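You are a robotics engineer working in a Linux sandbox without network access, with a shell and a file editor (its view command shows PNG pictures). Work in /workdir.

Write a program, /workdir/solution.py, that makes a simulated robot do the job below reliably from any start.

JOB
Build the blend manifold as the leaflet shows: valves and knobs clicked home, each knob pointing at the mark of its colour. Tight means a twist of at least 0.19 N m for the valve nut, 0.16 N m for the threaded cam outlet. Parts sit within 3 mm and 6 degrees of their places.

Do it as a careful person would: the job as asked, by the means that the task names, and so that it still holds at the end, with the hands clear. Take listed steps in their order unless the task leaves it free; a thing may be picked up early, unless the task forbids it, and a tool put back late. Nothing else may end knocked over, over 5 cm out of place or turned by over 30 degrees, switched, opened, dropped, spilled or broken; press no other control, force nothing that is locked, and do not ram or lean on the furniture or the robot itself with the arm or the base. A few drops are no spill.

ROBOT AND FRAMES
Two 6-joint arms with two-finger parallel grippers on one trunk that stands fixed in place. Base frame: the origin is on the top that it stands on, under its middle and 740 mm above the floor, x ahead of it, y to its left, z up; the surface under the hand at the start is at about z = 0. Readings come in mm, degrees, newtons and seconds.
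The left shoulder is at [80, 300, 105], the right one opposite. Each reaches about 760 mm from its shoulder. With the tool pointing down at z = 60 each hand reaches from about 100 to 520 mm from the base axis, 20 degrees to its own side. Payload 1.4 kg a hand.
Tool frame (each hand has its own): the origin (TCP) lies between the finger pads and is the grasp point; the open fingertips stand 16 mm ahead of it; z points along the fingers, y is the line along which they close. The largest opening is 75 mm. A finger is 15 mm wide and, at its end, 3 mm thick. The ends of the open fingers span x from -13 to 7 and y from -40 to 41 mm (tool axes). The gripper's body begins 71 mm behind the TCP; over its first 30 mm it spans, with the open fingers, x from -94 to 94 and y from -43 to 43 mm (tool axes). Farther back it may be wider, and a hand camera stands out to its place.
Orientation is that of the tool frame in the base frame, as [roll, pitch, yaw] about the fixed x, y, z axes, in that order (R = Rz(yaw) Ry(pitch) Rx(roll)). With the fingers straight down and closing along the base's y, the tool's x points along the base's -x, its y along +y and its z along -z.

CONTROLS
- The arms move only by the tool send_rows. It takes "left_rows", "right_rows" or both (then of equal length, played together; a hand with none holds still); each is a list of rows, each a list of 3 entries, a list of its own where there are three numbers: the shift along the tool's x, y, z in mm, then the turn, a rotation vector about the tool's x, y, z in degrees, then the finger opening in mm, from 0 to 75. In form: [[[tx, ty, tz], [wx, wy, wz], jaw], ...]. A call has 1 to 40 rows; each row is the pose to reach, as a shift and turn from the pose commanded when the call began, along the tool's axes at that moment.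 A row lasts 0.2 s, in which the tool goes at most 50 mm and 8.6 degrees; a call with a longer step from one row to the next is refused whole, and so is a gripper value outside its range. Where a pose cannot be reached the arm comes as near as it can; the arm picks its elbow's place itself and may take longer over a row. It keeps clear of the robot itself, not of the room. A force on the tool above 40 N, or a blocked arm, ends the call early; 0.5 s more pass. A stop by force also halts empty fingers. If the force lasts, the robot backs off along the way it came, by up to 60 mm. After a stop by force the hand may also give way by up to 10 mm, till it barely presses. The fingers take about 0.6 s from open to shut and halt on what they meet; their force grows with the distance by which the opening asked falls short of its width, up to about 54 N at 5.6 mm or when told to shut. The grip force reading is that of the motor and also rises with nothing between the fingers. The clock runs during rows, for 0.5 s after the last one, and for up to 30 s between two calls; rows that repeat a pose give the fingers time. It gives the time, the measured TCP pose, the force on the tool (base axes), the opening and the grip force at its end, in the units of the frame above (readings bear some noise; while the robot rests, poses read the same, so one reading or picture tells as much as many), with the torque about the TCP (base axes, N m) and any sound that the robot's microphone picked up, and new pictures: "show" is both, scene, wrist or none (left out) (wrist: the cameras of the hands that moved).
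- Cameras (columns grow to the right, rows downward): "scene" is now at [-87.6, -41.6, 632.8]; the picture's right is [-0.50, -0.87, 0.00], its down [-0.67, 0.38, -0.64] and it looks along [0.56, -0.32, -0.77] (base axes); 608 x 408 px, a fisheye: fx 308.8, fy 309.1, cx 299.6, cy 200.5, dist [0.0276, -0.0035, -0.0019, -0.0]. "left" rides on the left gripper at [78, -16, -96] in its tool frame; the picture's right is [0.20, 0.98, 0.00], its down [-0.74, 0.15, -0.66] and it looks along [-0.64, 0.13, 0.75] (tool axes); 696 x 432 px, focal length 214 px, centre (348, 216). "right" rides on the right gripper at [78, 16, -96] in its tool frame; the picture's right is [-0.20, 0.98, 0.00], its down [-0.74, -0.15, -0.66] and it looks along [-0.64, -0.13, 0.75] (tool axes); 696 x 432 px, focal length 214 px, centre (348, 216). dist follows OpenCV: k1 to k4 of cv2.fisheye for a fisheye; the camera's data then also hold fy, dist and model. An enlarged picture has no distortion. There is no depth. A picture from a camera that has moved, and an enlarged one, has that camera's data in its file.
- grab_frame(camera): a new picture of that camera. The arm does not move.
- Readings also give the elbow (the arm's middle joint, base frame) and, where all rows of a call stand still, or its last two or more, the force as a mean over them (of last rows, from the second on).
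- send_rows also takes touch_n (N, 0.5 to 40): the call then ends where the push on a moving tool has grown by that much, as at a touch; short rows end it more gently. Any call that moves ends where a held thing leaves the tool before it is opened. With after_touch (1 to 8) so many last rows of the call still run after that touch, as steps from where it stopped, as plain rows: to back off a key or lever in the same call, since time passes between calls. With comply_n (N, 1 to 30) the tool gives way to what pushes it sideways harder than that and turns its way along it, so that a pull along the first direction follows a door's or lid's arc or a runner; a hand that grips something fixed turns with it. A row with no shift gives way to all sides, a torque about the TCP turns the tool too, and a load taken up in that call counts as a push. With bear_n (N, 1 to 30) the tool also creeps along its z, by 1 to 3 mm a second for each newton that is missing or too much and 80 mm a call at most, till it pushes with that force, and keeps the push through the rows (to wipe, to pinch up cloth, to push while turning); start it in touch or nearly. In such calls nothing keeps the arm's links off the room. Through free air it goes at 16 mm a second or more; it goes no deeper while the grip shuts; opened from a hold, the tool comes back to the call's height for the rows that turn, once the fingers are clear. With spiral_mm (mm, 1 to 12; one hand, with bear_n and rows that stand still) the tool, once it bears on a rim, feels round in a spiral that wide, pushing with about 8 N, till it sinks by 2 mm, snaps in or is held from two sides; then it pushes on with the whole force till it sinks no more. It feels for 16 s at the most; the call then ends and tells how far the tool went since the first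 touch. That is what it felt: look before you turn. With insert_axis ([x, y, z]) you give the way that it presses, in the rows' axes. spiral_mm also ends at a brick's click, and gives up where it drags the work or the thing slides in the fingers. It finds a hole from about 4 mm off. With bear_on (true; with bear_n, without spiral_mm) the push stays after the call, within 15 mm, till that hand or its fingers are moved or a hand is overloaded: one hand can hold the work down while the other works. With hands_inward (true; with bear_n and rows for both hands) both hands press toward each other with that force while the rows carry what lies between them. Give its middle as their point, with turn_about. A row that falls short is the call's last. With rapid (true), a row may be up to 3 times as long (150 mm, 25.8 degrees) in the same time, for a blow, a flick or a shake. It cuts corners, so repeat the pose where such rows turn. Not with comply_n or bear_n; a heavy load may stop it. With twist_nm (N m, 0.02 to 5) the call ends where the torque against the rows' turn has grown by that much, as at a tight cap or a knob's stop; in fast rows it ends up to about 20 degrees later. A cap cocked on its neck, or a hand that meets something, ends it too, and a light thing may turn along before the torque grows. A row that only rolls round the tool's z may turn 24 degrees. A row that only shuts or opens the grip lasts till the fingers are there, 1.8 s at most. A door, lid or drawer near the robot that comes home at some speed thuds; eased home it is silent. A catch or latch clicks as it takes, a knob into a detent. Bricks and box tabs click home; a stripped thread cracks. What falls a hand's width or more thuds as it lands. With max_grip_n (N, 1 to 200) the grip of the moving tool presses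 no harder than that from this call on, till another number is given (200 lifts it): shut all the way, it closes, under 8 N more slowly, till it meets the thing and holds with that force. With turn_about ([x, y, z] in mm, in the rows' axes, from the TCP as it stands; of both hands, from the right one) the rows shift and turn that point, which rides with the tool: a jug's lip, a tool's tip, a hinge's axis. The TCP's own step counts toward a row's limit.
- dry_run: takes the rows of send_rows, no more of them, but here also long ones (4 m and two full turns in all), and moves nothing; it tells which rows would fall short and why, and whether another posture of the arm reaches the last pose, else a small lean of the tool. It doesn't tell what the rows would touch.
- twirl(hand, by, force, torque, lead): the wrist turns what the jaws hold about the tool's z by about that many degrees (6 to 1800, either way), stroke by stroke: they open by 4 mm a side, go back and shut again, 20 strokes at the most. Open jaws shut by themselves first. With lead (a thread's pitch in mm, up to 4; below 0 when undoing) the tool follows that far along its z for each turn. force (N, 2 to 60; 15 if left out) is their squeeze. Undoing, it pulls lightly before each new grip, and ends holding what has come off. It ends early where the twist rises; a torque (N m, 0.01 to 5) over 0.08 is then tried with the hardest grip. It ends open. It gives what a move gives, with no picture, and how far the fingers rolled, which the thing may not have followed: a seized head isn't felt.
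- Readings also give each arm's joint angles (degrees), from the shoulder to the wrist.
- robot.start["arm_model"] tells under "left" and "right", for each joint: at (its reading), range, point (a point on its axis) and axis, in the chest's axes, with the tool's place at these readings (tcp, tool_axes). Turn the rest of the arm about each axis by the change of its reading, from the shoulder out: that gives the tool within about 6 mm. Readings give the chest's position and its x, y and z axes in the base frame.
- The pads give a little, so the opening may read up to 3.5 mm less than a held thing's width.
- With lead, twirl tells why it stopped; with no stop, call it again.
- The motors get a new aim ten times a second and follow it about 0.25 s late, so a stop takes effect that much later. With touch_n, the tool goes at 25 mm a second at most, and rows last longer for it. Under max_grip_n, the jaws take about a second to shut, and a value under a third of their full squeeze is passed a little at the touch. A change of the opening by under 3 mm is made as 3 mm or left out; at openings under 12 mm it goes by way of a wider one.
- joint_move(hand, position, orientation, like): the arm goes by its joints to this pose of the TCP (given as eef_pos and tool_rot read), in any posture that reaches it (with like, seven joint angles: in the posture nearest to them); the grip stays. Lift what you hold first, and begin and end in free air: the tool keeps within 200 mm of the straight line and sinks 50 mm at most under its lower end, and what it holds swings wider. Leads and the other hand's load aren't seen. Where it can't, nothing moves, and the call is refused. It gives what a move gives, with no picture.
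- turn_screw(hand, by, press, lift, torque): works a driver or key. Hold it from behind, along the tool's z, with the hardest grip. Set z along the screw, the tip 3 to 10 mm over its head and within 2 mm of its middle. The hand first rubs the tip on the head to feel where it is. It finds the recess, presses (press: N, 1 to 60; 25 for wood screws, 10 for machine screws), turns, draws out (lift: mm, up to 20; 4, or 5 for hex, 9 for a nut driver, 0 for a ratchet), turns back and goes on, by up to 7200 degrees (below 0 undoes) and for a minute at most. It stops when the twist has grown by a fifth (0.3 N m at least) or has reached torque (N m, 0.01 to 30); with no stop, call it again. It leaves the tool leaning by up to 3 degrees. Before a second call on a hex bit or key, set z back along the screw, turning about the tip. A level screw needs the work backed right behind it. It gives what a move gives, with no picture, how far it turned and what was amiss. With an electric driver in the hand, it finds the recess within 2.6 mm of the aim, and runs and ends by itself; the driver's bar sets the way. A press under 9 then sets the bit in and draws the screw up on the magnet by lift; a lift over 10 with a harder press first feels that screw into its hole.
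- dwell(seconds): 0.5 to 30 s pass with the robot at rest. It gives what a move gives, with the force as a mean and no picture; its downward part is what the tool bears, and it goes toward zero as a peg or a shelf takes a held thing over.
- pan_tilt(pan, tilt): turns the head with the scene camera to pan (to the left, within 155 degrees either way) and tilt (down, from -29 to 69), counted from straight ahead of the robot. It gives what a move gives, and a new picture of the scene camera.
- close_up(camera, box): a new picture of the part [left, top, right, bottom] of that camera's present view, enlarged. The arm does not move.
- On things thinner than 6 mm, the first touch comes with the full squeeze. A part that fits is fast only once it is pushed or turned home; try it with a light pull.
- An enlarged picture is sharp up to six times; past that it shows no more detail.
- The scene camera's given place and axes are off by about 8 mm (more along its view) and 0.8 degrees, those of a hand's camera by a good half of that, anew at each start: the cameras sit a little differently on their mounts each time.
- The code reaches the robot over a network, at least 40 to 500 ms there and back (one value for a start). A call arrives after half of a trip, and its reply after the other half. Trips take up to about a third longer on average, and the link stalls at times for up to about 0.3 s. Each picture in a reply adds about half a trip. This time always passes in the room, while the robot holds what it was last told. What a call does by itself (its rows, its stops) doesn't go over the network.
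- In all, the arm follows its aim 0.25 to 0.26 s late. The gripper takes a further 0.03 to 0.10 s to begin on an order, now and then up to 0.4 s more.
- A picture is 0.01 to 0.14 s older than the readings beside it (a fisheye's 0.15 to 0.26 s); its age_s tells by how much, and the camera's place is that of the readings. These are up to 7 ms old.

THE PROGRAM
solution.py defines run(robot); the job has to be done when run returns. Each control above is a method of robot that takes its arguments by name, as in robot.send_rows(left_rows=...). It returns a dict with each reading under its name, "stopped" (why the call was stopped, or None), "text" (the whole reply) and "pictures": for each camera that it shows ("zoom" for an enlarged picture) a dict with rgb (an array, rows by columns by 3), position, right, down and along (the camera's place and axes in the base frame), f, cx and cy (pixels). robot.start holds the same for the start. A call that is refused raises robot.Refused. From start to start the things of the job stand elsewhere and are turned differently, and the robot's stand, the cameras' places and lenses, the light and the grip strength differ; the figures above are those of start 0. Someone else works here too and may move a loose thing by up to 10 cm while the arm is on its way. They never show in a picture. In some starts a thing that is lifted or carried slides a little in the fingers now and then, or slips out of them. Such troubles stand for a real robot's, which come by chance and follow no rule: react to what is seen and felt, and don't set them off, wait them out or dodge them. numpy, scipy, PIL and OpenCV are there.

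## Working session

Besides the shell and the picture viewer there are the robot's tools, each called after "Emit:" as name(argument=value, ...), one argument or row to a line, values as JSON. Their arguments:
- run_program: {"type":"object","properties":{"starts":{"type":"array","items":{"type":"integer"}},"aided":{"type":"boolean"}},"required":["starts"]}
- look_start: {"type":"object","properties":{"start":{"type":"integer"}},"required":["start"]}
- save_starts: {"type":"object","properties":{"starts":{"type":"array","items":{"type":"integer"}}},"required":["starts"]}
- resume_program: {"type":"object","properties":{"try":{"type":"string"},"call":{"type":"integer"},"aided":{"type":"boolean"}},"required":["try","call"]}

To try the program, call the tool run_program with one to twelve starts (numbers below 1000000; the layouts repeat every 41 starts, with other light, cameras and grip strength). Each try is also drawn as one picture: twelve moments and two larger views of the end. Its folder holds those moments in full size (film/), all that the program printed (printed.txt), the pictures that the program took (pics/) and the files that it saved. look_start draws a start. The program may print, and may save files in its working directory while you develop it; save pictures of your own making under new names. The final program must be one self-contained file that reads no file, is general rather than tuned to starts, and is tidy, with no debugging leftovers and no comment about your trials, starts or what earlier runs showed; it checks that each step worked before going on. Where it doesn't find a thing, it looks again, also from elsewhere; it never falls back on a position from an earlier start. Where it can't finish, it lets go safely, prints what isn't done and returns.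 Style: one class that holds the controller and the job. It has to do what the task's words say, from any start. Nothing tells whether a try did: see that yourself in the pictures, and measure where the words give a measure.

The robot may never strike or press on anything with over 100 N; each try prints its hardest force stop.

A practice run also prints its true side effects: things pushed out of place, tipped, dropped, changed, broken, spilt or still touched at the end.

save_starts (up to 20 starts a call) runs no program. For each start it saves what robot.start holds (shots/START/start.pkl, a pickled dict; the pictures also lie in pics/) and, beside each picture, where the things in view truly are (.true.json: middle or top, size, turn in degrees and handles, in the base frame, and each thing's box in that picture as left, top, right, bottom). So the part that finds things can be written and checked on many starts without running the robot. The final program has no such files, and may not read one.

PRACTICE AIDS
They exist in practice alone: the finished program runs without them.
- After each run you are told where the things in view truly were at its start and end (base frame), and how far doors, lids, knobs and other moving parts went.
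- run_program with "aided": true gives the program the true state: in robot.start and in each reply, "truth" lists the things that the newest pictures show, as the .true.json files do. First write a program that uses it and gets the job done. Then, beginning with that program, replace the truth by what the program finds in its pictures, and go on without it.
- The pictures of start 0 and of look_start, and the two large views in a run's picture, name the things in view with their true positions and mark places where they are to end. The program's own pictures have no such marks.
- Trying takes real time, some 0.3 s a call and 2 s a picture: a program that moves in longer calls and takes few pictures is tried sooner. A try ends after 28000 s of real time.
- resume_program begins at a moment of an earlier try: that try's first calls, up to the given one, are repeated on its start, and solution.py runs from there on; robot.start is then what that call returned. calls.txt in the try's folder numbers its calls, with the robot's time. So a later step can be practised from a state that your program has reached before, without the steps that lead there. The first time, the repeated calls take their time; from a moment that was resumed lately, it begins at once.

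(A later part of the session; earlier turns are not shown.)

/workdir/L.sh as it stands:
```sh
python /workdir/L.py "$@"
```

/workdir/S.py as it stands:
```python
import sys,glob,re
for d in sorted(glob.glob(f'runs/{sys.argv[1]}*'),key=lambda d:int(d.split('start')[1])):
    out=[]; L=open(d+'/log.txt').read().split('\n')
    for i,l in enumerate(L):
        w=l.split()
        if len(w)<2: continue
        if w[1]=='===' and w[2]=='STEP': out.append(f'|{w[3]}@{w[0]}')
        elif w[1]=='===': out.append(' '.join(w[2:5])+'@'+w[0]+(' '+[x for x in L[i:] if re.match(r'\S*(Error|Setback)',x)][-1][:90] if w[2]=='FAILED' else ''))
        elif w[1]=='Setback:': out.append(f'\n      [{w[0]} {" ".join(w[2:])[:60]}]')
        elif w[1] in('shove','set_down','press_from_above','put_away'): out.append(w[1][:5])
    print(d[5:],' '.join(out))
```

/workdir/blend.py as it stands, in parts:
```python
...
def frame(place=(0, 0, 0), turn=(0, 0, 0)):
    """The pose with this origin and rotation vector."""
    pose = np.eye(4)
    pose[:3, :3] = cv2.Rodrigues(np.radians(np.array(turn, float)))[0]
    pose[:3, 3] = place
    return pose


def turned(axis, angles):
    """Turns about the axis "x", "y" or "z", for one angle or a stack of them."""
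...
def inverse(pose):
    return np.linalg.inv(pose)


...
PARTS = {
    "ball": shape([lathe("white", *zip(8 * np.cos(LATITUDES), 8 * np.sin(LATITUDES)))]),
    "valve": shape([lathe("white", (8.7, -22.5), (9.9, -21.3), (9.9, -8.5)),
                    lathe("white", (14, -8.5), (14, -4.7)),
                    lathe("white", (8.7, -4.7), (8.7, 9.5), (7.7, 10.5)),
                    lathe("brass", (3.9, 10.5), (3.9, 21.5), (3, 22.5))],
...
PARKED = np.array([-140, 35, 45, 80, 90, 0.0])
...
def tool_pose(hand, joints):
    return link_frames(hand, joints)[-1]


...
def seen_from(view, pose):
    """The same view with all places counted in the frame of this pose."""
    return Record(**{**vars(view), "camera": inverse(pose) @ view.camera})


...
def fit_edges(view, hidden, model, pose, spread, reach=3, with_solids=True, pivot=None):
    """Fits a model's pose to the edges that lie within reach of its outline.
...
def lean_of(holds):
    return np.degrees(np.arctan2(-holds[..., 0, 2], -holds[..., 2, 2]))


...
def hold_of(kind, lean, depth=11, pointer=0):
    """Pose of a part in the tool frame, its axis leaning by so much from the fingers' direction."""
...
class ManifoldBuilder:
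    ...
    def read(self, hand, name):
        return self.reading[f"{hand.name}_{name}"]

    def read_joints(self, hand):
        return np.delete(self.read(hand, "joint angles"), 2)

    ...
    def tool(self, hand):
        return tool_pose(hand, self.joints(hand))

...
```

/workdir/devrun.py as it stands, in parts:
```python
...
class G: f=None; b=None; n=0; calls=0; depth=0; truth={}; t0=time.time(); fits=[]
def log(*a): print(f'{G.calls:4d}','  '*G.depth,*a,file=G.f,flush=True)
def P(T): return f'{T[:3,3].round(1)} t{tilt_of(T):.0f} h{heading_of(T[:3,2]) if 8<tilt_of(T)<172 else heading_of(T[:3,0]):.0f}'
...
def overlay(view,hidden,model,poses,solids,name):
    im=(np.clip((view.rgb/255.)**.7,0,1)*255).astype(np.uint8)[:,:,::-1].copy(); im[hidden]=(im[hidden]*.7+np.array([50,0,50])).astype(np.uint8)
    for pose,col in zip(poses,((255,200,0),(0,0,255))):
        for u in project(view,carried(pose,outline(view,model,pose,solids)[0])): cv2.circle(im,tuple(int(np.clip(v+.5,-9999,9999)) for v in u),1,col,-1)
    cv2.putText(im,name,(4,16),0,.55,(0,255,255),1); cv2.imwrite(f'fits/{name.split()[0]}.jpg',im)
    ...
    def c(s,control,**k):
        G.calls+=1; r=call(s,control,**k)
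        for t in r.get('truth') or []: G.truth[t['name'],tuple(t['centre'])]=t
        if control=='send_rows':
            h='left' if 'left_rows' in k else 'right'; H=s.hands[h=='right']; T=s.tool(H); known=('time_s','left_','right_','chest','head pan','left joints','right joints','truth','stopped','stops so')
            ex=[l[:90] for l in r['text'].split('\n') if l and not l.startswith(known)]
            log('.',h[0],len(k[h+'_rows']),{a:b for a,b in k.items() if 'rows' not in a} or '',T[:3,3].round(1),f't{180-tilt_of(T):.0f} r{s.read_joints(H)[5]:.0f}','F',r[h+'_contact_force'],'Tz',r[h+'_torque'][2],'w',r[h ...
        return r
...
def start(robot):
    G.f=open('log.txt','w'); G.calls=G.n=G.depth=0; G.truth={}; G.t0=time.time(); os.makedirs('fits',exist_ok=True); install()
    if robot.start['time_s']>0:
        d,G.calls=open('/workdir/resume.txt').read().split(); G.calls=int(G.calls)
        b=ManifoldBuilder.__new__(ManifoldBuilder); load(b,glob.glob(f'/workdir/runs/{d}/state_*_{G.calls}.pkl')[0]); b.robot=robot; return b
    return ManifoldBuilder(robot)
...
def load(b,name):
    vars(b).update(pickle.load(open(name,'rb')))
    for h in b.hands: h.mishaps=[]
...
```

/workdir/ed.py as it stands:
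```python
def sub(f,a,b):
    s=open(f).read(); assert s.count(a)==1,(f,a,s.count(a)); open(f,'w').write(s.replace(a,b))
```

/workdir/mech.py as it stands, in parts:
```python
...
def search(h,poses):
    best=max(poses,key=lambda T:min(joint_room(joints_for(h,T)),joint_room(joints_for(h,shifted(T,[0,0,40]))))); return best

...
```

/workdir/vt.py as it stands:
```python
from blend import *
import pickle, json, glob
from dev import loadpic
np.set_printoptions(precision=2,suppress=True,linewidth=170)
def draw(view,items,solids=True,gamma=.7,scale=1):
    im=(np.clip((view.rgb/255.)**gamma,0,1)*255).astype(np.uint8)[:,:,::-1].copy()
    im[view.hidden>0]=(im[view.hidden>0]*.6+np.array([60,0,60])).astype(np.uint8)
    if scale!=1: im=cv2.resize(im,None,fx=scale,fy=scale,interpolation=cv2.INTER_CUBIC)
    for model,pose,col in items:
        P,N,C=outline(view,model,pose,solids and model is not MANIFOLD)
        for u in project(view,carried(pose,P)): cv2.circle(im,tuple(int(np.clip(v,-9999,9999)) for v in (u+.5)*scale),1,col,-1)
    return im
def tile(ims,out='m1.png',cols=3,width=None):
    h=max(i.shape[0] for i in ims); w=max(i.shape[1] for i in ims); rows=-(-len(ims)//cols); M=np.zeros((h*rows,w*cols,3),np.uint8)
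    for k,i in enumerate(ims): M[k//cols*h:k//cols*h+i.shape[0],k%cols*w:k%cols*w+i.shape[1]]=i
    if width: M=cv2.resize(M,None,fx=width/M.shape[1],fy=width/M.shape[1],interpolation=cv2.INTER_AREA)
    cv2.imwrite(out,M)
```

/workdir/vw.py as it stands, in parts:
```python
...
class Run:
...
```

View /workdir/m1.png

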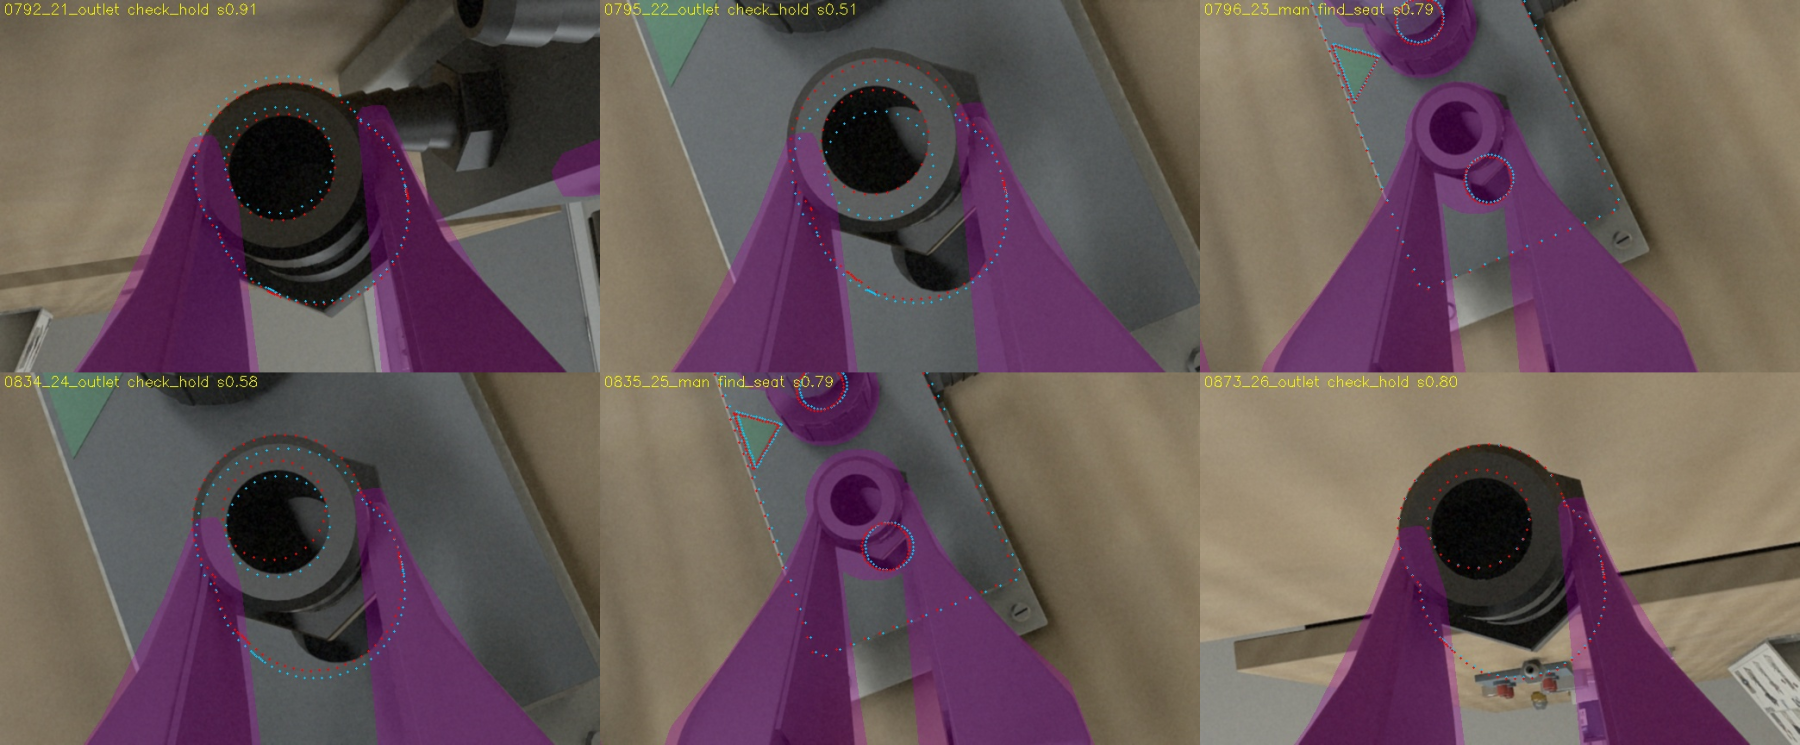

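```bash
cd /workdir && cat p2.py | sed -n 95,204p; cat > t60.py <<'E'
import re,glob,sys,numpy as np
rows=[]
for f in sorted(glob.glob('runs/04[0-5]*/log.txt')):
    for l in open(f):
        m=re.search(r'fit (\d+)_\d+_(\w+) check_hold s([\d.]+) n (\d+) .* d \[(.*?)\] \[(.*?)\]',l)
        if m: rows.append((f.split('/')[1],int(m[1]),m[2],float(m[3]),int(m[4]),np.array(m[5].split(),float),np.array(m[6].split(),float)))
for k in ('ball','valve','nut','outlet','blue','yellow','green'):
    R=[r for r in rows if r[2]==k]; s=np.array([r[3] for r in R]); print(k,len(R),'support pct',np.percentile(s,[2,10,25,50,90]).round(2))
for r in rows:
    if r[3]<0.6 or np.abs(r[5]).max()>3 or np.abs(r[6]).max()>9: print(r)
E
python t60.py | cut -c1-150 | head -70
```

```text
def silhouette(view, solids, pose, margin):
    """The pixels of these solids, grown by a margin in mm."""
    mask, into_camera = np.zeros(view.rgb.shape[:2], np.uint8), inverse(view.camera) @ pose
    for solid in solids:
        points = carried(into_camera, solid.points)
        if points[:, 2].min() < 5:
            ahead, behind = points[points[:, 2] >= 5], points[points[:, 2] < 5]
            share = (ahead[:, None, 2:] - 5) / (ahead[:, None, 2:] - behind[None, :, 2:])
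            points = np.vstack([ahead, (ahead[:, None] + share * (behind[None] - ahead[:, None])).reshape(-1, 3)])
        if len(points):
            fill_hull(mask, pixels_of(view, (points[:, None] + circle(margin, 0, count=6)).reshape(-1, 3)), 1)
    return mask > 0


def facing_prints(view, model, pose):
    """The prints that the camera sees; a hole only counts where it is seen from well above."""
    eye, prints = carried(inverse(pose), view.camera[:3, 3]), []
    for patch in model.prints:
        middle = patch.points.mean(0)
        steepness = (eye - middle)[2] / distance(eye, middle) * (-1 if middle[2] < 0 else 1)
        if steepness > (0.7 if patch.colour == "hole" else 0.2):
            prints.append(patch)
    return prints


def outline(view, model, pose, with_solids=True):
    """Points on the model's visible edges: place, outward direction in the picture, and colour."""
    into_camera = inverse(view.camera) @ pose
    solids, prints = model.solids if with_solids else [], facing_prints(view, model, pose)
    found, hulls = [], []
    for item in solids + prints:
        pixels = pixels_of(view, carried(into_camera, item.points))
        order = cv2.convexHull(pixels.astype(np.float32), returnPoints=False)[:, 0]
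        order = np.r_[order, order[0]]
        steps = np.diff(pixels[order], axis=0)
        normals = np.c_[steps[:, 1], -steps[:, 0]] / (np.linalg.norm(steps, axis=1, keepdims=True) + 1e-9)
        run = np.r_[0, np.cumsum(np.linalg.norm(np.diff(item.points[order], axis=0), axis=1))]
        stations = (np.arange(count := int(np.clip(run[-1] / 1.5, 30, 120))) + 0.5) * run[-1] / count
        points = np.stack([np.interp(stations, run, item.points[order, axis]) for axis in range(3)], 1)
        found.append((points, normals[np.searchsorted(run, stations) - 1], item.colour))
        hulls.append((normals, (normals * pixels[order[:-1]]).sum(1)))
    edges = []
    for number, (points, normals, colour) in enumerate(found):
        keep = np.ones(len(points), bool)
        if number < len(solids):
            beyond = pixels_of(view, carried(into_camera, points)) + 1.5 * normals
            for other, (sides, levels) in enumerate(hulls[:len(solids)]):
                if other != number:
                    keep &= (beyond @ sides.T - levels).max(1) > 0
        edges.append((points[keep], normals[keep], np.full(keep.sum(), colour, "U8")))
    if not edges:
        return np.zeros((0, 3)), np.zeros((0, 2)), np.zeros(0, "U8")
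    return tuple(np.concatenate(column) for column in zip(*edges))


def find_edges(view, hidden, pixels, normals, colours, reach, sharp):
    """How far along each normal the picture's edge lies, and whether there is one."""
    steps = np.arange(-reach - 2, reach + 2.01, 0.5)
    grid = (pixels[:, None] + steps[:, None] * normals[:, None]).astype(np.float32)
    match = np.zeros(grid.shape[:2], np.float32)
    for colour in set(colours) - {"any"}:
        rows = colours == colour
        match[rows] = cv2.remap(view.maps[colour], grid[rows], None, cv2.INTER_LINEAR)
    strength = match[:, :-6] - match[:, 6:]
    if sharp:
        rgb = cv2.remap(view.rgb, grid, None, cv2.INTER_CUBIC)
        contrast = np.linalg.norm(rgb[:, :-6] - rgb[:, 6:], axis=2) / (0.45 * np.linalg.norm(rgb, axis=2).mean(1, keepdims=True) + 10)
        plausible = (colours == "any") | (match[:, :len(steps) // 2].max(1) > 0.35)
        strength = contrast * plausible[:, None]
    steps = steps[3:-3]
    best = np.clip(np.argmax(strength * np.exp(-0.4 * (steps / reach) ** 2), 1), 1, len(steps) - 2)
    before, peak, after = (strength[np.arange(len(best)), best + k] for k in (-1, 0, 1))
    shift = steps[best] + 0.25 * np.clip((before - after) / np.minimum(before - 2 * peak + after, -1e-6), -2, 2)
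    return shift, (peak > 0.22) & visible(pixels + shift[:, None] * normals, hidden)


def fit_edges(view, hidden, model, pose, spread, reach=3, with_solids=True, pivot=None):
    """Fits a model's pose to the edges that lie within reach of its outline.

    The spread is the doubt about the first pose, as shifts and turns about the pivot along the base axes.
    The result's support is the share of the visible outline that lies on edges.
    """
    pivot = pose[:3, 3] if pivot is None else pivot
    prior, total = np.diag(1 / np.array(spread, float) ** 2), np.zeros(6)
    for width in [w for w in (8, 6, 4, 3, 1.5, 0.8, 0.5, 0.5) if w <= reach]:
        points, normals, colours = outline(view, model, pose, with_solids)
        world = carried(pose, points)
        local = carried(inverse(view.camera), world)
        shown = (local[:, 2] > 15) & visible(pixels_of(view, local), hidden)
        if shown.sum() < 12:
            return Record(pose=pose, support=0.0, hits=0, information=np.zeros((6, 6)))
        world, local, normals, colours = world[shown], local[shown], normals[shown], colours[shown]
        scale = view.f / local[:, 2]
        window = max(2.0, round(width * np.median(scale)))
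        shifts, good = find_edges(view, hidden, pixels_of(view, local), normals, colours, window, width < 1)
        across = np.c_[normals, -(normals * local[:, :2]).sum(1) / local[:, 2]] @ view.camera[:3, :3].T
        rows = np.c_[across, np.radians(np.cross(world - pivot - total[:3], across))][good]
        gaps, widths = (shifts / scale)[good], np.maximum(width / 3, 0.45 / scale)[good]
        step = np.zeros(6)
        for _ in range(5):
            weights = 0.25 / widths ** 2 / (1 + ((gaps - rows @ step) / widths) ** 2) ** 1.5
            information = rows.T @ (rows * weights[:, None])
            step = np.linalg.solve(information + prior, rows.T @ (gaps * weights) - prior @ total)
        about = frame(pivot + total[:3])
        pose = nudged(about, step) @ inverse(about) @ pose
        total += step
    hits = int((abs(gaps - rows @ step) < np.maximum(2 * widths, 0.55)).sum())
    return Record(pose=pose, support=hits / shown.sum(), hits=hits, information=information)
ball 170 support pct [0.   0.   0.21 0.49 0.75]
valve 328 support pct [0.07 0.38 0.61 0.78 0.91]
nut 138 support pct [0.81 0.91 0.95 0.97 1.  ]
outlet 67 support pct [0.5  0.81 0.85 0.9  0.93]
blue 56 support pct [0.6  0.7  0.8  0.94 0.99]
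yellow 52 support pct [0.23 0.76 0.95 0.98 0.99]
green 52 support pct [0.65 0.73 0.94 0.98 0.99]
('040_start1', 105, 'ball', 0.58, 11, array([ 0.4, -0.1,  0.3]), array([-0., -0., -0.]))
('040_start1', 108, 'ball', 0.25, 5, array([-0.,  0., -0.]), array([0., 0., 0.]))
('040_start1', 130, 'ball', 0.0, 0, array([-0.,  0.,  0.]), array([ 0.,  0., -0.]))
('040_start1', 132, 'ball', 0.0, 0, array([ 0.,  0., -0.]), array([ 0., -0., -0.]))
('040_start1', 179, 'ball', 0.58, 11, array([0.3, 0. , 0.2]), array([-0., -0.,  0.]))
('040_start1', 327, 'valve', 0.38, 24, array([0.1, 0. , 0.1]), array([ 0. ,  0.4, -0. ]))
('040_start15', 104, 'ball', 0.35, 7, array([-0.5,  0. , -0.3]), array([-0., -0.,  0.]))
('040_start15', 131, 'ball', 0.0, 0, array([0., 0., 0.]), array([ 0.,  0., -0.]))
('040_start15', 133, 'ball', 0.45, 9, array([1.5, 0.4, 0.6]), array([ 0., -0.,  0.]))
('040_start15', 154, 'ball', 0.19, 4, array([0.8, 0.1, 0.3]), array([-0., -0., -0.]))
('040_start15', 156, 'ball', 0.57, 12, array([0.7, 0.4, 0. ]), array([ 0., -0.,  0.]))
('040_start15', 180, 'valve', 0.44, 11, array([ 0. ,  0.2, -0.4]), array([-0.1,  2.9, -0. ]))
('040_start15', 262, 'valve', 0.55, 36, array([-0.2,  0. ,  0. ]), array([-0.1,  0.2,  0. ]))
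('040_start2', 105, 'ball', 0.1, 2, array([-0.5, -0. , -0.3]), array([-0.,  0.,  0.]))
('040_start2', 135, 'ball', 0.0, 0, array([0., 0., 0.]), array([-0., -0.,  0.]))
('040_start2', 137, 'ball', 0.56, 10, array([1.6, 0. , 1. ]), array([-0., -0., -0.]))
('040_start2', 165, 'ball', 0.3, 6, array([-1.9, -0.2, -1.1]), array([-0., -0.,  0.]))
('040_start2', 167, 'ball', 0.45, 9, array([-1.9, -0.2, -0.9]), array([-0.,  0.,  0.]))
('040_start2', 236, 'valve', 0.26, 7, array([ 0.6, -0.3,  0.1]), array([0.1, 1.5, 0. ]))
('040_start2', 275, 'valve', 0.57, 20, array([ 0.4, -0.4, -0.2]), array([ 0.1, -0. ,  0. ]))
('040_start3', 103, 'ball', 0.0, 0, array([0., 0., 0.]), array([-0., -0.,  0.]))
('040_start3', 106, 'ball', 0.5, 10, array([1.1, 0.1, 0.6]), array([ 0., -0.,  0.]))
('040_start3', 131, 'ball', 0.22, 4, array([-0.4, -0. , -0.3]), array([0., 0., 0.]))
('040_start3', 163, 'ball', 0.21, 4, array([0.3, 0. , 0.2]), array([-0.,  0., -0.]))
('040_start3', 165, 'ball', 0.11, 2, array([ 0.3, -0. ,  0.2]), array([ 0.,  0., -0.]))
('040_start3', 193, 'valve', 0.31, 18, array([0.3, 0. , 0.4]), array([-0.1,  0.3,  0. ]))
('040_start4', 108, 'ball', 0.21, 4, array([ 1.4, -0. ,  1. ]), array([0., 0., 0.]))
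('040_start4', 110, 'ball', 0.58, 11, array([ 1.3, -0.2,  1. ]), array([-0., -0., -0.]))
('040_start4', 132, 'ball', 0.42, 8, array([-0., -0.,  0.]), array([ 0., -0., -0.]))
('040_start9', 106, 'ball', 0.1, 2, array([-0.,  0.,  0.]), array([ 0.,  0., -0.]))
('040_start9', 108, 'ball', 0.57, 12, array([-0. ,  0.2,  0.6]), array([ 0., -0.,  0.]))
('040_start9', 134, 'ball', 0.55, 11, array([-0.7,  0.1, -0.6]), array([ 0., -0.,  0.]))
('040_start9', 157, 'ball', 0.14, 3, array([-0.1, -0.2,  0.1]), array([-0.,  0., -0.]))
('040_start9', 159, 'ball', 0.43, 9, array([ 1. , -0. ,  0.7]), array([0., 0., 0.]))
('040_start9', 258, 'valve', 0.32, 11, array([-0.6, -0. , -0. ]), array([-0. , -0.3,  0. ]))
('040_start9', 291, 'valve', 0.41, 12, array([-0.1, -0.2,  0.4]), array([ 0. , -0.3, -0. ]))
('041_start1', 105, 'ball', 0.28, 5, array([ 0.3, -0.1,  0.1]), array([-0.,  0., -0.]))
('041_start1', 131, 'ball', 0.0, 0, array([0., 0., 0.]), array([-0.,  0.,  0.]))
('041_start1', 133, 'ball', 0.17, 3, array([ 1.1, -0. ,  0.7]), array([-0.,  0., -0.]))
('041_start1', 153, 'ball', 0.21, 4, array([1.4, 0.1, 0.8]), array([ 0., -0., -0.]))
('041_start1', 156, 'ball', 0.58, 11, array([ 1.3, -0. ,  0.6]), array([-0.,  0., -0.]))
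('041_start1', 182, 'valve', 0.57, 46, array([-0. , -0.1, -0. ]), array([-0. ,  0.2,  0. ]))
('041_start1', 200, 'valve', 0.11, 4, array([ 0.2, -0.1,  0.1]), array([0. , 0.6, 0. ]))
('041_start1', 329, 'valve', 0.0, 0, array([0., 0., 0.]), array([ 0.,  0., -0.]))
('041_start1', 370, 'valve', 0.43, 30, array([ 0.1, -0.3,  0.1]), array([0.2, 1.4, 0. ]))
('041_start1', 436, 'valve', 0.44, 36, array([-0.3,  0. , -0.4]), array([-0.1,  0.6, -0. ]))
('041_start1', 540, 'valve', 0.33, 13, array([-0.9, -0.3, -0.1]), array([ 0.1, -1.9, -0. ]))
('041_start10', 103, 'ball', 0.37, 7, array([ 0.3, -0. ,  0.2]), array([-0., -0.,  0.]))
('041_start10', 106, 'ball', 0.37, 7, array([ 0.2, -0.1,  0.1]), array([ 0., -0., -0.]))
('041_start10', 126, 'ball', 0.2, 4, array([-0.4, -0. , -0.3]), array([-0., -0., -0.]))
('041_start10', 128, 'ball', 0.1, 2, array([-0.4, -0. , -0.3]), array([ 0., -0., -0.]))
('041_start10', 153, 'ball', 0.0, 0, array([0., 0., 0.]), array([-0.,  0.,  0.]))
('041_start10', 183, 'valve', 0.5, 42, array([-0.3, -0.1, -0.3]), array([ 0.1,  0. , -0. ]))
('041_start10', 232, 'valve', 0.44, 37, array([-0.1, -0.1, -0.4]), array([0.2, 1.3, 0. ]))
('041_start10', 250, 'valve', 0.55, 22, array([ 0.1, -0.3, -0.8]), array([ 0.1,  0.3, -0. ]))
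('041_start10', 274, 'valve', 0.49, 36, array([-0.2,  0.1,  1.1]), array([-0.2, -1.2,  0. ]))
('041_start10', 294, 'valve', 0.31, 13, array([-0.4, -0.1, -0.1]), array([ 0. ,  0.7, -0. ]))
('041_start11', 104, 'ball', 0.57, 12, array([-0.2, -0.1, -0. ]), array([-0., -0.,  0.]))
('041_start11', 127, 'ball', 0.29, 6, array([ 0.4, -0.1,  0.3]), array([ 0., -0., -0.]))
('041_start11', 171, 'ball', 0.05, 1, array([-0.2,  0. , -0.2]), array([ 0., -0.,  0.]))
('041_start15', 103, 'ball', 0.25, 5, array([ 0.6, -0. ,  0.3]), array([-0.,  0., -0.]))
('041_start15', 128, 'ball', 0.0, 0, array([0.2, 0. , 0.1]), array([-0.,  0., -0.]))
('041_start15', 130, 'ball', 0.43, 9, array([1.1, 0.3, 0.4]), array([ 0., -0.,  0.]))
```

```bash
cd /workdir && cat vw.py; cat p4.py
```

```text
"""rebuild the views of an earlier run offline"""
import json,re,glob,pickle
from devrun import *
class Run:
    def __init__(s,name):
        s.d=sorted(glob.glob(f'/workdir/runs/{name}*'))[0]; C=[l.split() for l in open(s.d+'/calls.txt') if l[0].isdigit()]
        key=lambda f:int(f.split('/')[-1].split('_')[0])
        s.pics=dict(zip([int(c[0]) for c in C if c[3]=='close_up'],sorted(glob.glob(s.d+'/pics/*_zoom.png'),key=key)))
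        s.pics.update(zip([int(c[0]) for c in C if c[3]=='grab_frame'],[f for f in sorted(glob.glob(s.d+'/pics/*_[lr]*t.png'),key=key) if key(f)>0]))
        s.log=open(s.d+'/log.txt').read().split('\n'); s.states=sorted((int(f.split('_')[-1][:-4]),f) for f in glob.glob(s.d+'/state_*.pkl'))
        s.moves=[(int(m[1]),m[2],float(m[3])) for l in s.log if (m:=re.match(r' *(\d+) +\. ([lr]) .* w ([\d.]+)',l))]
    def builder(s,call):
        b=ManifoldBuilder.__new__(ManifoldBuilder); load(b,([f for c,f in s.states if c<call] or [s.states[0][1]])[-1]); return b
    def view(s,call,b=None):
        b=b or s.builder(call); f=s.pics[call]; pic=json.load(open(f[:-3]+'json')); pic['rgb']=cv2.imread(f)[:,:,::-1].copy()
        _,h,w=[m for m in s.moves if m[0]<call][-1]; hand=b.hands[h=='r']; cam=b.head if pic['position'][2]>600 else hand
        for o in b.hands: b.reading[o.name+'_joint angles']=np.insert(PARKED,2,0)
        if cam is hand:
            q=joints_for(Record(side=hand.side,base=hand.root),given_camera(pic)@inverse(hand.mount)); b.reading[hand.name+'_joint angles']=np.insert(q,2,0); b.reading[hand.name+'_width']=w
        b.call=lambda *a,**k:{'pictures':{cam.name:pic}}
        v=b.look(cam); del b.call
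        return b,hand,v
    def fits(s,who,kind=None):
        for l in s.log:
            m=re.match(r' *(\d+) +fit \d+_\d+_(\w+) (\w+) s([\d.]+) n \d+ \[(.*?)\] t(\d+) h(-?\d+)',l)
            if m and m[3]==who and (kind is None or m[2] in kind):
                yield Record(call=int(m[1]),kind=m[2],support=float(m[4]),place=np.array(m[5].split(),float),tilt=int(m[6]),heading=int(m[7]))


# ---------------------------------------------------------------- room to move

CELL, CORNER, GRID = 2.0, np.array([-400.0, -1150.0]), (800, 1050)


def cells_of(points):
    """Row and column of the plan of the table under each point."""
    return np.clip((points[..., :2] - CORNER) / CELL + 0.5, 0, np.array(GRID) - 1).astype(int)


def plan_points():
    rows, columns = np.indices(GRID, np.float32)
    return np.dstack([rows * CELL + CORNER[0], columns * CELL + CORNER[1], np.zeros(GRID)]).astype(np.float32)


def table_outline(views):
    """The table's top as a flat piece: the hull of the largest stretch of wood in these views."""
    points, wood = plan_points(), np.zeros(GRID, np.uint8)
    for view in views:
        wood |= cv2.remap(view.maps["wood"], project(view, points).astype(np.float32), None, cv2.INTER_LINEAR) > 0.7
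    _, labels, stats, _ = cv2.connectedComponentsWithStats(cv2.erode(wood, np.ones((5, 5))))
    corners = cv2.convexHull(points[labels == np.argmax(stats[1:, 4]) + 1, :2].copy())[:, 0]
    return prism("wood", cv2.approxPolyDP(corners, 3, True)[:, 0], (0,))


def obstacle_map(things, walls):
    """The faces of the walls and, for some heights, how far every cell lies from the things that reach that high."""
    heights = np.zeros(GRID, np.float32)
    for top, points in sorted(((float(points[:, 2].max()), points) for points in things), key=lambda entry: entry[0]):
        fill_hull(heights, (points[:, 1::-1] - CORNER[::-1]) / CELL, top)
    levels = np.array([9.5, 11, 17.3, 20, 29, 38, 47, 62, 70, 85, 101, 160, 215, 270, 500, 900])
    tops = [heights[(heights > low) & (heights <= high)].max(initial=0) for low, high in zip(np.r_[0, levels], levels)]
    return Record(walls=[np.unique(ConvexHull(points).equations.round(4), axis=0).astype(np.float32) for points in walls],
                  layers=[(top, CELL * (cv2.distanceTransform(np.uint8(heights <= low), cv2.DIST_L2, 5) - 1).clip(0))
                          for low, top in zip(np.r_[0, levels], tops) if top > 0])


def room_aside(obstacles, points):
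    """Distance of each point from the obstacles; below zero inside them."""
    cells, flat = cells_of(points).reshape(-1, 2), points.reshape(-1, 3).astype(np.float32)
    index, heights = cells[:, 0] * GRID[1] + cells[:, 1], flat[:, 2].copy()
    room = np.min([(faces[:, :3] @ flat.T + faces[:, 3:]).max(0) for faces in obstacles.walls], axis=0) - 1.5
    for top, distances in obstacles.layers:
        aside, over = distances.take(index), heights - top
        room = np.minimum(room, np.where(aside > 0, np.hypot(aside, over.clip(0)), over))
    return room.reshape(points.shape[:-1])


def room_at(obstacles, points):
    """Distance of each point from the obstacles and the table."""
    return np.minimum(room_aside(obstacles, points), points[..., 2])


def room_for(obstacles, hand, joints, jaw, load=None):
    """How much room the hand, its load and the forearm have to spare at each set of joint angles."""
    frames, (points, margins) = link_frames(hand, joints), hand_points(hand.side, round(jaw))
    room = (room_at(obstacles, carried(frames[-1], points)) - margins).min(-1)
    for link, points in FOREARM_POINTS.items():
        room = np.minimum(room, room_at(obstacles, carried(frames[link], points)).min(-1) - 12)
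    if load is not None:
        room = np.minimum(room, room_at(obstacles, carried(frames[-1] @ load.hold, PART_POINTS[load.kind])).min(-1))
    return room


# ---------------------------------------------------------------- ways to hold a part

WIDTHS = {"ball": 16, "valve": 17.4, "nut": 42, "outlet": 23.6, **dict.fromkeys(COLOURS, 32)}
# How far down a part's axis the fingertips may reach, and the corners (x, z) of their pads in the tool frame.
LOWEST_PINCH = {"valve": -1.9, "outlet": 2.5, "nut": -5, **dict.fromkeys(COLOURS, -5)}
PAD = np.array([(6.5, 16), (-5.5, 16), (-18, 0), (6.5, 0)])
FLANGES = {"valve": Record(height=-6.6, width=28), "outlet": Record(height=-7.3, width=33.5)}
LEANS = {"ball": [0], "valve": range(-60, 111, 10), "outlet": range(-70, 111, 10)}
# The wrist gives way under a push and cocks the part, the more so the more the hand leans.
PRESSING_LEAN = {"valve": 25, **dict.fromkeys(COLOURS, 35)}
LIFT = 35
STOP_COST = 5
DRAG = 45
ATTEMPTS = 8


def lean_of(holds):
    return np.degrees(np.arctan2(-holds[..., 0, 2], -holds[..., 2, 2]))


def is_from_top(lean):
    """Whether the fingers can stay above a part's flange at this lean."""
    return (lean > -77) & (lean < 120)


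def hold_of(kind, lean, depth=11, pointer=0):
    """Pose of a part in the tool frame, its axis leaning by so much from the fingers' direction."""
    reaches = (PAD[:4 if kind == "valve" else 2] - (0, 11)) @ (np.sin(np.radians(lean)), np.cos(np.radians(lean)))
    pinch = FLANGES[kind].height if kind in FLANGES else 0
    if kind != "ball" and is_from_top(lean):
        pinch = LOWEST_PINCH[kind] + reaches.max()
    hold = frame((0, 0, depth)) @ turned("y", lean) @ turned("x", 180) @ frame((0, 0, -pinch), (0, 0, pointer))
    across = carried(hold, PARTS[kind].points)[:, 1]
    return shifted(hold, (0, -(across.min() + across.max()) / 2, 0))


def width_of(kind, holds):
    """How wide a part is between the fingers."""
    if kind in FLANGES:
        return np.where(is_from_top(lean_of(holds)), WIDTHS[kind], FLANGES[kind].width)
    return np.ptp(carried(holds, PARTS[kind].points)[..., 1], axis=-1).round()


def is_tumbled(part):
    return min(abs(tilt_of(part.pose) - tilt) for tilt, _ in RESTS[part.kind]) > 45


@lru_cache(maxsize=None)
def holds_of(kind, all_round):
    """The holds worth trying, and what speaks against each; all_round adds those that only serve to move a part."""
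    leans = LEANS.get(kind, range(-60, 61, 10))
    depths = (11, 13, 16) if kind == "ball" else (11, 13)
    pointers = (-30, -15, 0, 15, 30, 150, 180, 210) if kind in COLOURS else (0,)
    choices = [(lean, depth, pointer) for lean in leans for depth in depths for pointer in pointers]
    if all_round and kind != "ball":
        steps = range(130, 276, 12) if kind in FLANGES else range(75, 286, 15)
        choices += [(wrapped(lean), 12, pointer) for lean in steps for pointer in pointers]
    if all_round and kind in COLOURS:
        choices += [(lean, 12, side * pointer) for lean in range(-55, 56, 10) for side in (-1, 1) for pointer in (45, 80, 100, 135)]
    costs = [0.2 * (depth - 11) ** 2 + abs(np.sin(np.radians(pointer))) + (abs(pointer) > 90)
             + min(abs(lean), 60) / 30 * (kind not in FLANGES) for lean, depth, pointer in choices]
    return np.array([hold_of(kind, *choice) for choice in choices]), np.array(costs)


def spins_of(kind):
    """The turns that leave a part looking the same."""
    spins = turned("z", [0] if kind in COLOURS else np.arange(0, 360, 15))
    if kind == "ball":
        spins = (spins[:, None] @ turned("y", np.arange(-48, 49, 12))).reshape(-1, 4, 4)
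    return spins


def backed_off(tools, length):
    """The tool raised as steeply as it can be without a finger passing through what lies between the two."""
    closing = tools[..., :3, 1]
    way = UP - closing * closing[..., 2:]
    return shifted(tools, length * way / (np.linalg.norm(way, axis=-1, keepdims=True) + 1e-9))


def grips_at(obstacles, hand, kind, pose, holds, lift=LIFT):
    """For each hold of a part in this pose: the best tool pose, how wide to open there, and what speaks against it."""
    tools = pose @ spins_of(kind) @ inverse(holds)[:, None]
    joints, tilts = joints_for(hand, tools), 180 - tilt_of(tools)
    reach = np.minimum(joint_room(joints), joint_room(joints_for(hand, backed_off(tools, lift))))
    slopes = np.degrees(np.arcsin(abs(tools[..., 2, 1]).clip(0, 1)))
    from_shoulder = np.linalg.norm(carried(tools, np.array([-40, 0, -40])) - hand.base[:3, 3], axis=-1)
    costs = (14 - reach).clip(0) / 5 + (tilts / 35) ** 2 + slopes / 8 + (160 - from_shoulder).clip(0) / 8
    for posture in hand.mishaps:
        costs += 4 * (abs(joints - posture).max(-1) < 12)
    costs[(reach < 3) | (slopes > 35) | (tilts > 80)] = np.inf
    widths, jaws = width_of(kind, holds), np.zeros(costs.shape)
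    for width in set(widths):
        for gap, allowance in ((0, -1), (4.5, -1), (9, 1.5)):
            keep = np.isfinite(costs) & (widths == width)[:, None]
            room = room_for(obstacles, hand, joints[keep], width + 2 * gap)
            costs[keep] += np.where(room > allowance, (3 - room).clip(0) / 3, np.inf if allowance < 0 else 1.5)
            jaws[keep] = np.where(room > allowance, width + 2 * gap, jaws[keep])
    best = np.arange(len(holds)), np.argmin(costs, axis=1)
    return Record(tools=tools[best], jaws=jaws[best], costs=costs[best])


def lined_up(kind, pose, goal):
    """The pose at the goal that a part in this pose reaches with the least turn."""
    if kind in COLOURS:
        return goal
    axis = np.zeros(3) if kind == "ball" else np.cross(pose[:3, 2], goal[:3, 2])
    sine = np.linalg.norm(axis)
    turn = axis / (sine + 1e-12) * np.degrees(np.arctan2(sine, pose[:3, 2] @ goal[:3, 2]))
    return nudged(pose, np.r_[goal[:3, 3] - pose[:3, 3], turn])
```

```bash
cd /workdir && cat > t61.py <<'E'
from vw import *
import os; os.makedirs('fits',exist_ok=True)
for f in glob.glob('fits/*'): os.remove(f)
R=Run('045_start10')
print(sorted(R.pics)[:5], R.states)
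import blend
for call in (792,795,834,873):
    b,hand,v=R.view(call)
    hold=hold_of('outlet',-50); kind='outlet'
    print(P(hold))
    axes = turned("y", np.degrees(np.arctan2(hold[0, 2], hold[2, 2])))
    view=seen_from(v,b.tool(hand)@axes); res=[]
    for a in (-20,-10,0,10,20):
      for dx,dz in ((0,0),(-4,0),(4,0),(0,4),(0,-4)):
        h0=frame((dx,0,11+dz))@turned('y',a)@frame((0,0,-11))@hold
        fit=fit_edges(view,v.hidden,PARTS[kind],inverse(axes)@h0,(1.5,.7,1.5,.7,6,.01),4)
        res.append((fit.support,fit.hits,a,dx,dz,axes@fit.pose,fit.pose))
    res.sort(key=lambda r:-r[0])
    for r in res[:4]: print(call,round(r[0],2),*r[1:5],P(r[5]),lean_of(r[5]).round(1))
    overlay(view,v.hidden,PARTS[kind],(inverse(axes)@hold,res[0][6]),True,f'{call}')
from vt import tile
tile([cv2.imread(f) for f in sorted(glob.glob('fits/*'))],cols=2,width=1400)
E
python t61.py
```

```text
[4, 6, 8, 12, 14] [(752, '/workdir/runs/045_start10/state_12_752.pkl'), (994, '/workdir/runs/045_start10/state_13_994.pkl')]Traceback (most recent call last):
  File "/workdir/t61.py", line 8, in <module>
    b,hand,v=R.view(call)
             ~~~~~~^^^^^^
  File "/workdir/vw.py", line 15, in view
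    b=b or s.builder(call); f=s.pics[call]; pic=json.load(open(f[:-3]+'json')); pic['rgb']=cv2.imread(f)[:,:,::-1].copy()
                              ~~~~~~^^^^^^
KeyError: 792
```

```bash
cd /workdir && ls runs/045_start10/pics | head -8; ls runs/045_start10/pics | wc -l; grep -c close_up runs/045_start10/calls.txt; awk '$1>=750 && $1<=760' runs/045_start10/calls.txt | cut -c1-100; head -3 runs/045_start10/calls.txt | cut -c1-150
```

```text
1061_zoom.json
1061_zoom.png
1062_zoom.json
1062_zoom.png
1065_scene.json
1065_scene.png
1066_zoom.json
1066_zoom.png
114
186
750 1480.8 s send_rows
751 1480.9 s close_up
752 1481.1 s close_up
753 1483.4 s send_rows
754 1488.7 s send_rows
755 1491.1 s send_rows
756 1492.8 s pan_tilt
757 1493.0 s close_up
758 1494.5 s pan_tilt
759 1494.7 s close_up
760 1496.6 s pan_tilt
1 6.7 s send_rows
2 13.3 s send_rows
3 14.7 s pan_tilt
```

```bash
cd /workdir && python - <<'E'
from ed import sub
s=open('vw.py').read()
s=s.replace("key=lambda f:int(f.split('/')[-1].split('_')[0])\n","key=lambda f:int(f.split('/')[-1].split('_')[0]); c0=int(open(s.d+'/log.txt').readline().split()[0]); C=[c for c in C if int(c[0])>c0 or c0<3]\n")
open('vw.py','w').write(s)
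E
python t61.py
```

```text
[757, 759, 761, 763, 765] [(752, '/workdir/runs/045_start10/state_12_752.pkl'), (994, '/workdir/runs/045_start10/state_13_994.pkl')]
[-7.6 -0.  17.4] t130 h-0
792 0.47 28 -20 0 4 [-9.1 -0.  18.6] t108 h-0 -72.0
792 0.46 19 10 0 4 [-6.5 -0.  22.6] t140 h-0 -39.7
792 0.43 24 -20 0 0 [-9.1 -0.3 14.5] t109 h-0 -71.5
792 0.4 25 -20 4 0 [-4.5 -0.3 14.5] t109 h-0 -71.1
[-7.6 -0.  17.4] t130 h-0
795 0.92 58 0 -4 0 [-9.5  0.  18.9] t130 h-0 -49.7
795 0.92 57 0 0 0 [-8.1  0.1 17.5] t131 h0 -49.1
795 0.91 62 10 0 4 [-7.7 -0.3 23.1] t140 h0 -40.2
795 0.91 60 10 0 0 [-6.5  0.1 19.9] t138 h0 -41.6
[-7.6 -0.  17.4] t130 h-0
834 0.83 62 20 4 0 [-0.7  0.4 21.1] t143 h0 -36.7
834 0.81 62 10 4 0 [-2.2  0.3 20.9] t139 h-0 -40.9
834 0.79 55 0 4 0 [-3.4  0.3 17.5] t132 h0 -48.4
834 0.75 58 20 0 4 [-3.7 -0.2 24.5] t144 h-0 -35.9
[-7.6 -0.  17.4] t130 h-0
873 0.84 65 10 0 4 [-4.   0.1 23.5] t138 h-0 -41.6
873 0.82 62 10 4 0 [-2.6  0.3 20.7] t137 h-0 -42.7
873 0.71 50 0 4 0 [-3.2  0.5 17.2] t131 h0 -48.9
873 0.59 41 0 0 4 [-6.9 -0.3 21.2] t126 h-0 -54.4
```

```bash
cd /workdir && ls runs/043_start14/*.pkl | tail -3; python S.py 043 | grep -A12 start14 | cut -c1-400 | head -14; echo "043_start14 811" > resume.txt
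```

```text
runs/043_start14/state_7_511.pkl
runs/043_start14/state_8_633.pkl
runs/043_start14/state_9_726.pkl
043_start14 |0@94 |1@117 |2@147 |3@171 set_d |4@225 set_d |5@275 set_d 
      [315 the valve slipped in the fingers.] set_d |6@384 
      [389 the nut is no longer where it was.] |7@511 |8@633 |9@726 |10@753 |11@780 |12@811 set_d 
      [839 the outlet slipped in the fingers.] 
      [974 no outlet is to be seen.] 
      [1037 the fingers did not shut on the outlet.] 
      [1085 the fingers did not shut on the outlet.] FAILED Traceback (most@1087 blend.Setback: a step has failed again and again
043_start16 |0@92 |1@118 |2@145 |3@188 |4@217 
      [222 the valve is no longer where it was.] set_d 
      [272 there is no clear way.] set_d |5@329 set_d |6@375 |7@467 |8@599 |9@694 |10@720 |11@748 set_d |12@793 set_d DONE real 2209@945
043_start17 |0@92 |1@124 |2@145 |3@169 set_d |4@220 set_d |5@272 set_d |6@337 |7@440 |8@560 |9@654 |10@685 |11@711 |12@743 DONE real 1967@839
043_start18 |0@94 |1@117 |2@139 |3@161 set_d |4@208 |5@239 set_d |6@285 |7@381 
      [386 the nut is no longer where it was.] |8@497 |9@589 |10@616 |11@640 |12@669 DONE real 2046@766
```

Emit:
resume_program(
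  try="043_start14",
  call=811,
)

```text
start 14: the program ran to its end; ended at 2039 s after 243 calls; force stops 0; side effects: none; picture: runs/046_start14/film.png
truly, at the start (base frame, mm): check ball middle [452.0, -99.0, 8.0], turned -172.0 degrees; check ball middle [336.0, 217.0, 8.0], turned 74.0 degrees; check ball middle [424.0, -57.0, 8.0], turned -62.0 degrees; metering valve middle [234.0, 250.0, 12.0], turned -81.0 degrees; valve nut middle [170.0, -241.0, 9.0], turned -150.0 degrees; blue knob middle [428.0, -567.0, 10.0], turned -42.0 degrees; metering valve middle [364.0, 149.0, 11.0], turned 88.0 degrees; valve nut middle [251.0, -468.0, 9.0], turned 17.0 degrees; yellow knob middle [411.0, -332.0, 10.0], turned -112.0 degrees; metering valve middle [450.0, 83.0, 12.0], turned -94.0 degrees; valve nut middle [212.0, -364.0, 9.0], turned 56.0 degrees; green knob middle [410.0, -464.0, 10.0], turned -37.0 degrees; threaded cam outlet middle [373.0, -56.0, 14.0], turned -4.0 degrees; leaflet middle [607.0, -278.0, 133.0], turned -92.0 degrees; manifold parts board middle [238.0, 86.0, 9.0], turned -93.0 degrees
truly, at the end (base frame, mm): check ball middle [300.0, -92.0, 34.0], turned 90.0 degrees; metering valve middle [300.0, -242.0, 70.0], turned 52.0 degrees; valve nut middle [300.0, -167.0, 60.0], turned 35.0 degrees; blue knob middle [295.0, -92.0, 90.0], turned -90.0 degrees; metering valve middle [300.0, -92.0, 70.0], turned 4.0 degrees; valve nut middle [300.0, -92.0, 60.0], turned -110.0 degrees; yellow knob middle [295.0, -167.0, 90.0], turned -90.0 degrees; metering valve middle [300.0, -167.0, 70.0], turned 156.0 degrees; valve nut middle [300.0, -242.0, 60.0], turned 19.0 degrees; green knob middle [295.0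, -242.0, 90.0], turned -90.0 degrees; threaded cam outlet middle [300.0, -315.0, 59.0], turned 147.0 degrees
```

```bash
cd /workdir; python S.py 046 | cut -c1-400; grep -n " pick \|set_down\|SETBACK\|drag\| insert" runs/046_start14/log.txt | cut -c1-200
```

```text
046_start14 |12@811 set_d DONE real 443@1052
24: 814      pick {kind=outlet pose=[373.5 -55.   13.1] t96 h-94} right [-8.8 -0.  14.2] t110 h-0
38: 821      set_down [120. -10.  14.] t96 h-45
65: 831      pick {kind=outlet pose=[123.9  -8.9  13.6] t98 h-47} right [-8.5 -0.  17.9] t120 h-0
80: 839      insert -110.20
```

```bash
cd /workdir && sh L.sh 043_start14 836 850 150 | head -30; python - <<'E'
from ed import sub
s=open('/workdir/devrun.py').read()
s=s.replace("""load(b,glob.glob(f'/workdir/runs/{d}/state_*_{G.calls}.pkl')[0]); b.robot=robot; return b""","""S=sorted((int(f.split('_')[-1][:-4]),f) for f in glob.glob(f'/workdir/runs/{d}/state_*.pkl')); c,f=[x for x in S if x[0]<=G.calls][-1]; load(b,f); b.robot=robot
        if c!=G.calls:
            b.reading.update(robot.start)
            for h in b.hands:
                h.aim=tool_pose(h,b.read_joints(h)); h.jaw=b.read(h,'width')
                if abs(b.read_joints(h)[0]-PARKED[0])>10: b.hand=h
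        return b""")
open('/workdir/devrun.py','w').write(s)
E
```

```text
 836 . r 3 {max_grip_n: 200} [137.6 -12. 24.2] t47 r-72 F [1.4,0.5,2.3] Tz 0.01 w 22.4 
 837 . r 4 [137.9 -12. 57.5] t47 r-73 F [-0.6,0.7,-2.6] Tz 0.02 w 22.4 
 838 fit 0838_226 outlet check_hold s0.92 n 57 [-11.6 0. -18.4] t2 h-180 d [-0.6 0. 0.8] [-0.1 -2.2 0. ] 
 838 insert -110.20 
 839 . r 25 [152.2 -23.9 112.9] t47 r-67 F [-0.5,0.2,1.0] Tz 0.01 w 0.0 STOP4: the held thing left the tool; the comma 
 839 SETBACK the outlet slipped in the fingers 
 839 Setback: the outlet slipped in the fingers. 
 839 recover 
 840 . r 3 [153. -24.1 112.8] t47 r-67 F [-0.4,0.0,0.1] Tz -0.01 w 9.9 
 841 . r 4 [154.1 -22.6 146.9] t47 r-67 F [-1.6,-1.0,-2.0] Tz -0.03 w 9.9 
 841 examine outlet -110.20 
 842 . r 17 [270.2 -278.8 127.7] t39 r-42 F [1.0,-1.3,0.1] Tz 0.01 w 9.9 
 843 fit 0843_227 man find_seat s0.99 n 87 [298.3 -204.1 0.7] t1 h-0 d [-0.3 0.7 0.7] [0.2 0.6 -0.1] 
 844 bring outlet -110.20 None 
 845 . r 9 [285.5 -365.2 204.3] t16 r-3 F [1.4,0.4,-0.1] Tz 0.0 w 9.9 
 846 . r 25 [-279.8 -584. 171.8] t19 r-3 F [2.0,3.4,-1.5] Tz 0.04 w 9.9 
```

```bash
cd /workdir && echo "043_start14 841" > resume.txt
```

```text
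(no output)
```

Emit:
resume_program(
  try="043_start14",
  call=841,
)

```text
start 14: the program ran to its end; ended at 1945 s after 141 calls; force stops 0; side effects: none; picture: runs/047_start14/film.png
truly, at the start (base frame, mm): check ball middle [452.0, -99.0, 8.0], turned -172.0 degrees; check ball middle [336.0, 217.0, 8.0], turned 74.0 degrees; check ball middle [424.0, -57.0, 8.0], turned -62.0 degrees; metering valve middle [234.0, 250.0, 12.0], turned -81.0 degrees; valve nut middle [170.0, -241.0, 9.0], turned -150.0 degrees; blue knob middle [428.0, -567.0, 10.0], turned -42.0 degrees; metering valve middle [364.0, 149.0, 11.0], turned 88.0 degrees; valve nut middle [251.0, -468.0, 9.0], turned 17.0 degrees; yellow knob middle [411.0, -332.0, 10.0], turned -112.0 degrees; metering valve middle [450.0, 83.0, 12.0], turned -94.0 degrees; valve nut middle [212.0, -364.0, 9.0], turned 56.0 degrees; green knob middle [410.0, -464.0, 10.0], turned -37.0 degrees; threaded cam outlet middle [373.0, -56.0, 14.0], turned -4.0 degrees; leaflet middle [607.0, -278.0, 133.0], turned -92.0 degrees; manifold parts board middle [238.0, 86.0, 9.0], turned -93.0 degrees
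truly, at the end (base frame, mm): valve nut middle [300.0, -167.0, 60.0], turned 35.0 degrees; blue knob middle [295.0, -92.0, 90.0], turned -90.0 degrees; valve nut middle [300.0, -92.0, 60.0], turned -110.0 degrees; yellow knob middle [295.0, -167.0, 90.0], turned -90.0 degrees; valve nut middle [300.0, -242.0, 60.0], turned 19.0 degrees; green knob middle [295.0, -242.0, 90.0], turned -90.0 degrees; threaded cam outlet middle [115.0, -406.0, 14.0], turned -38.0 degrees
```

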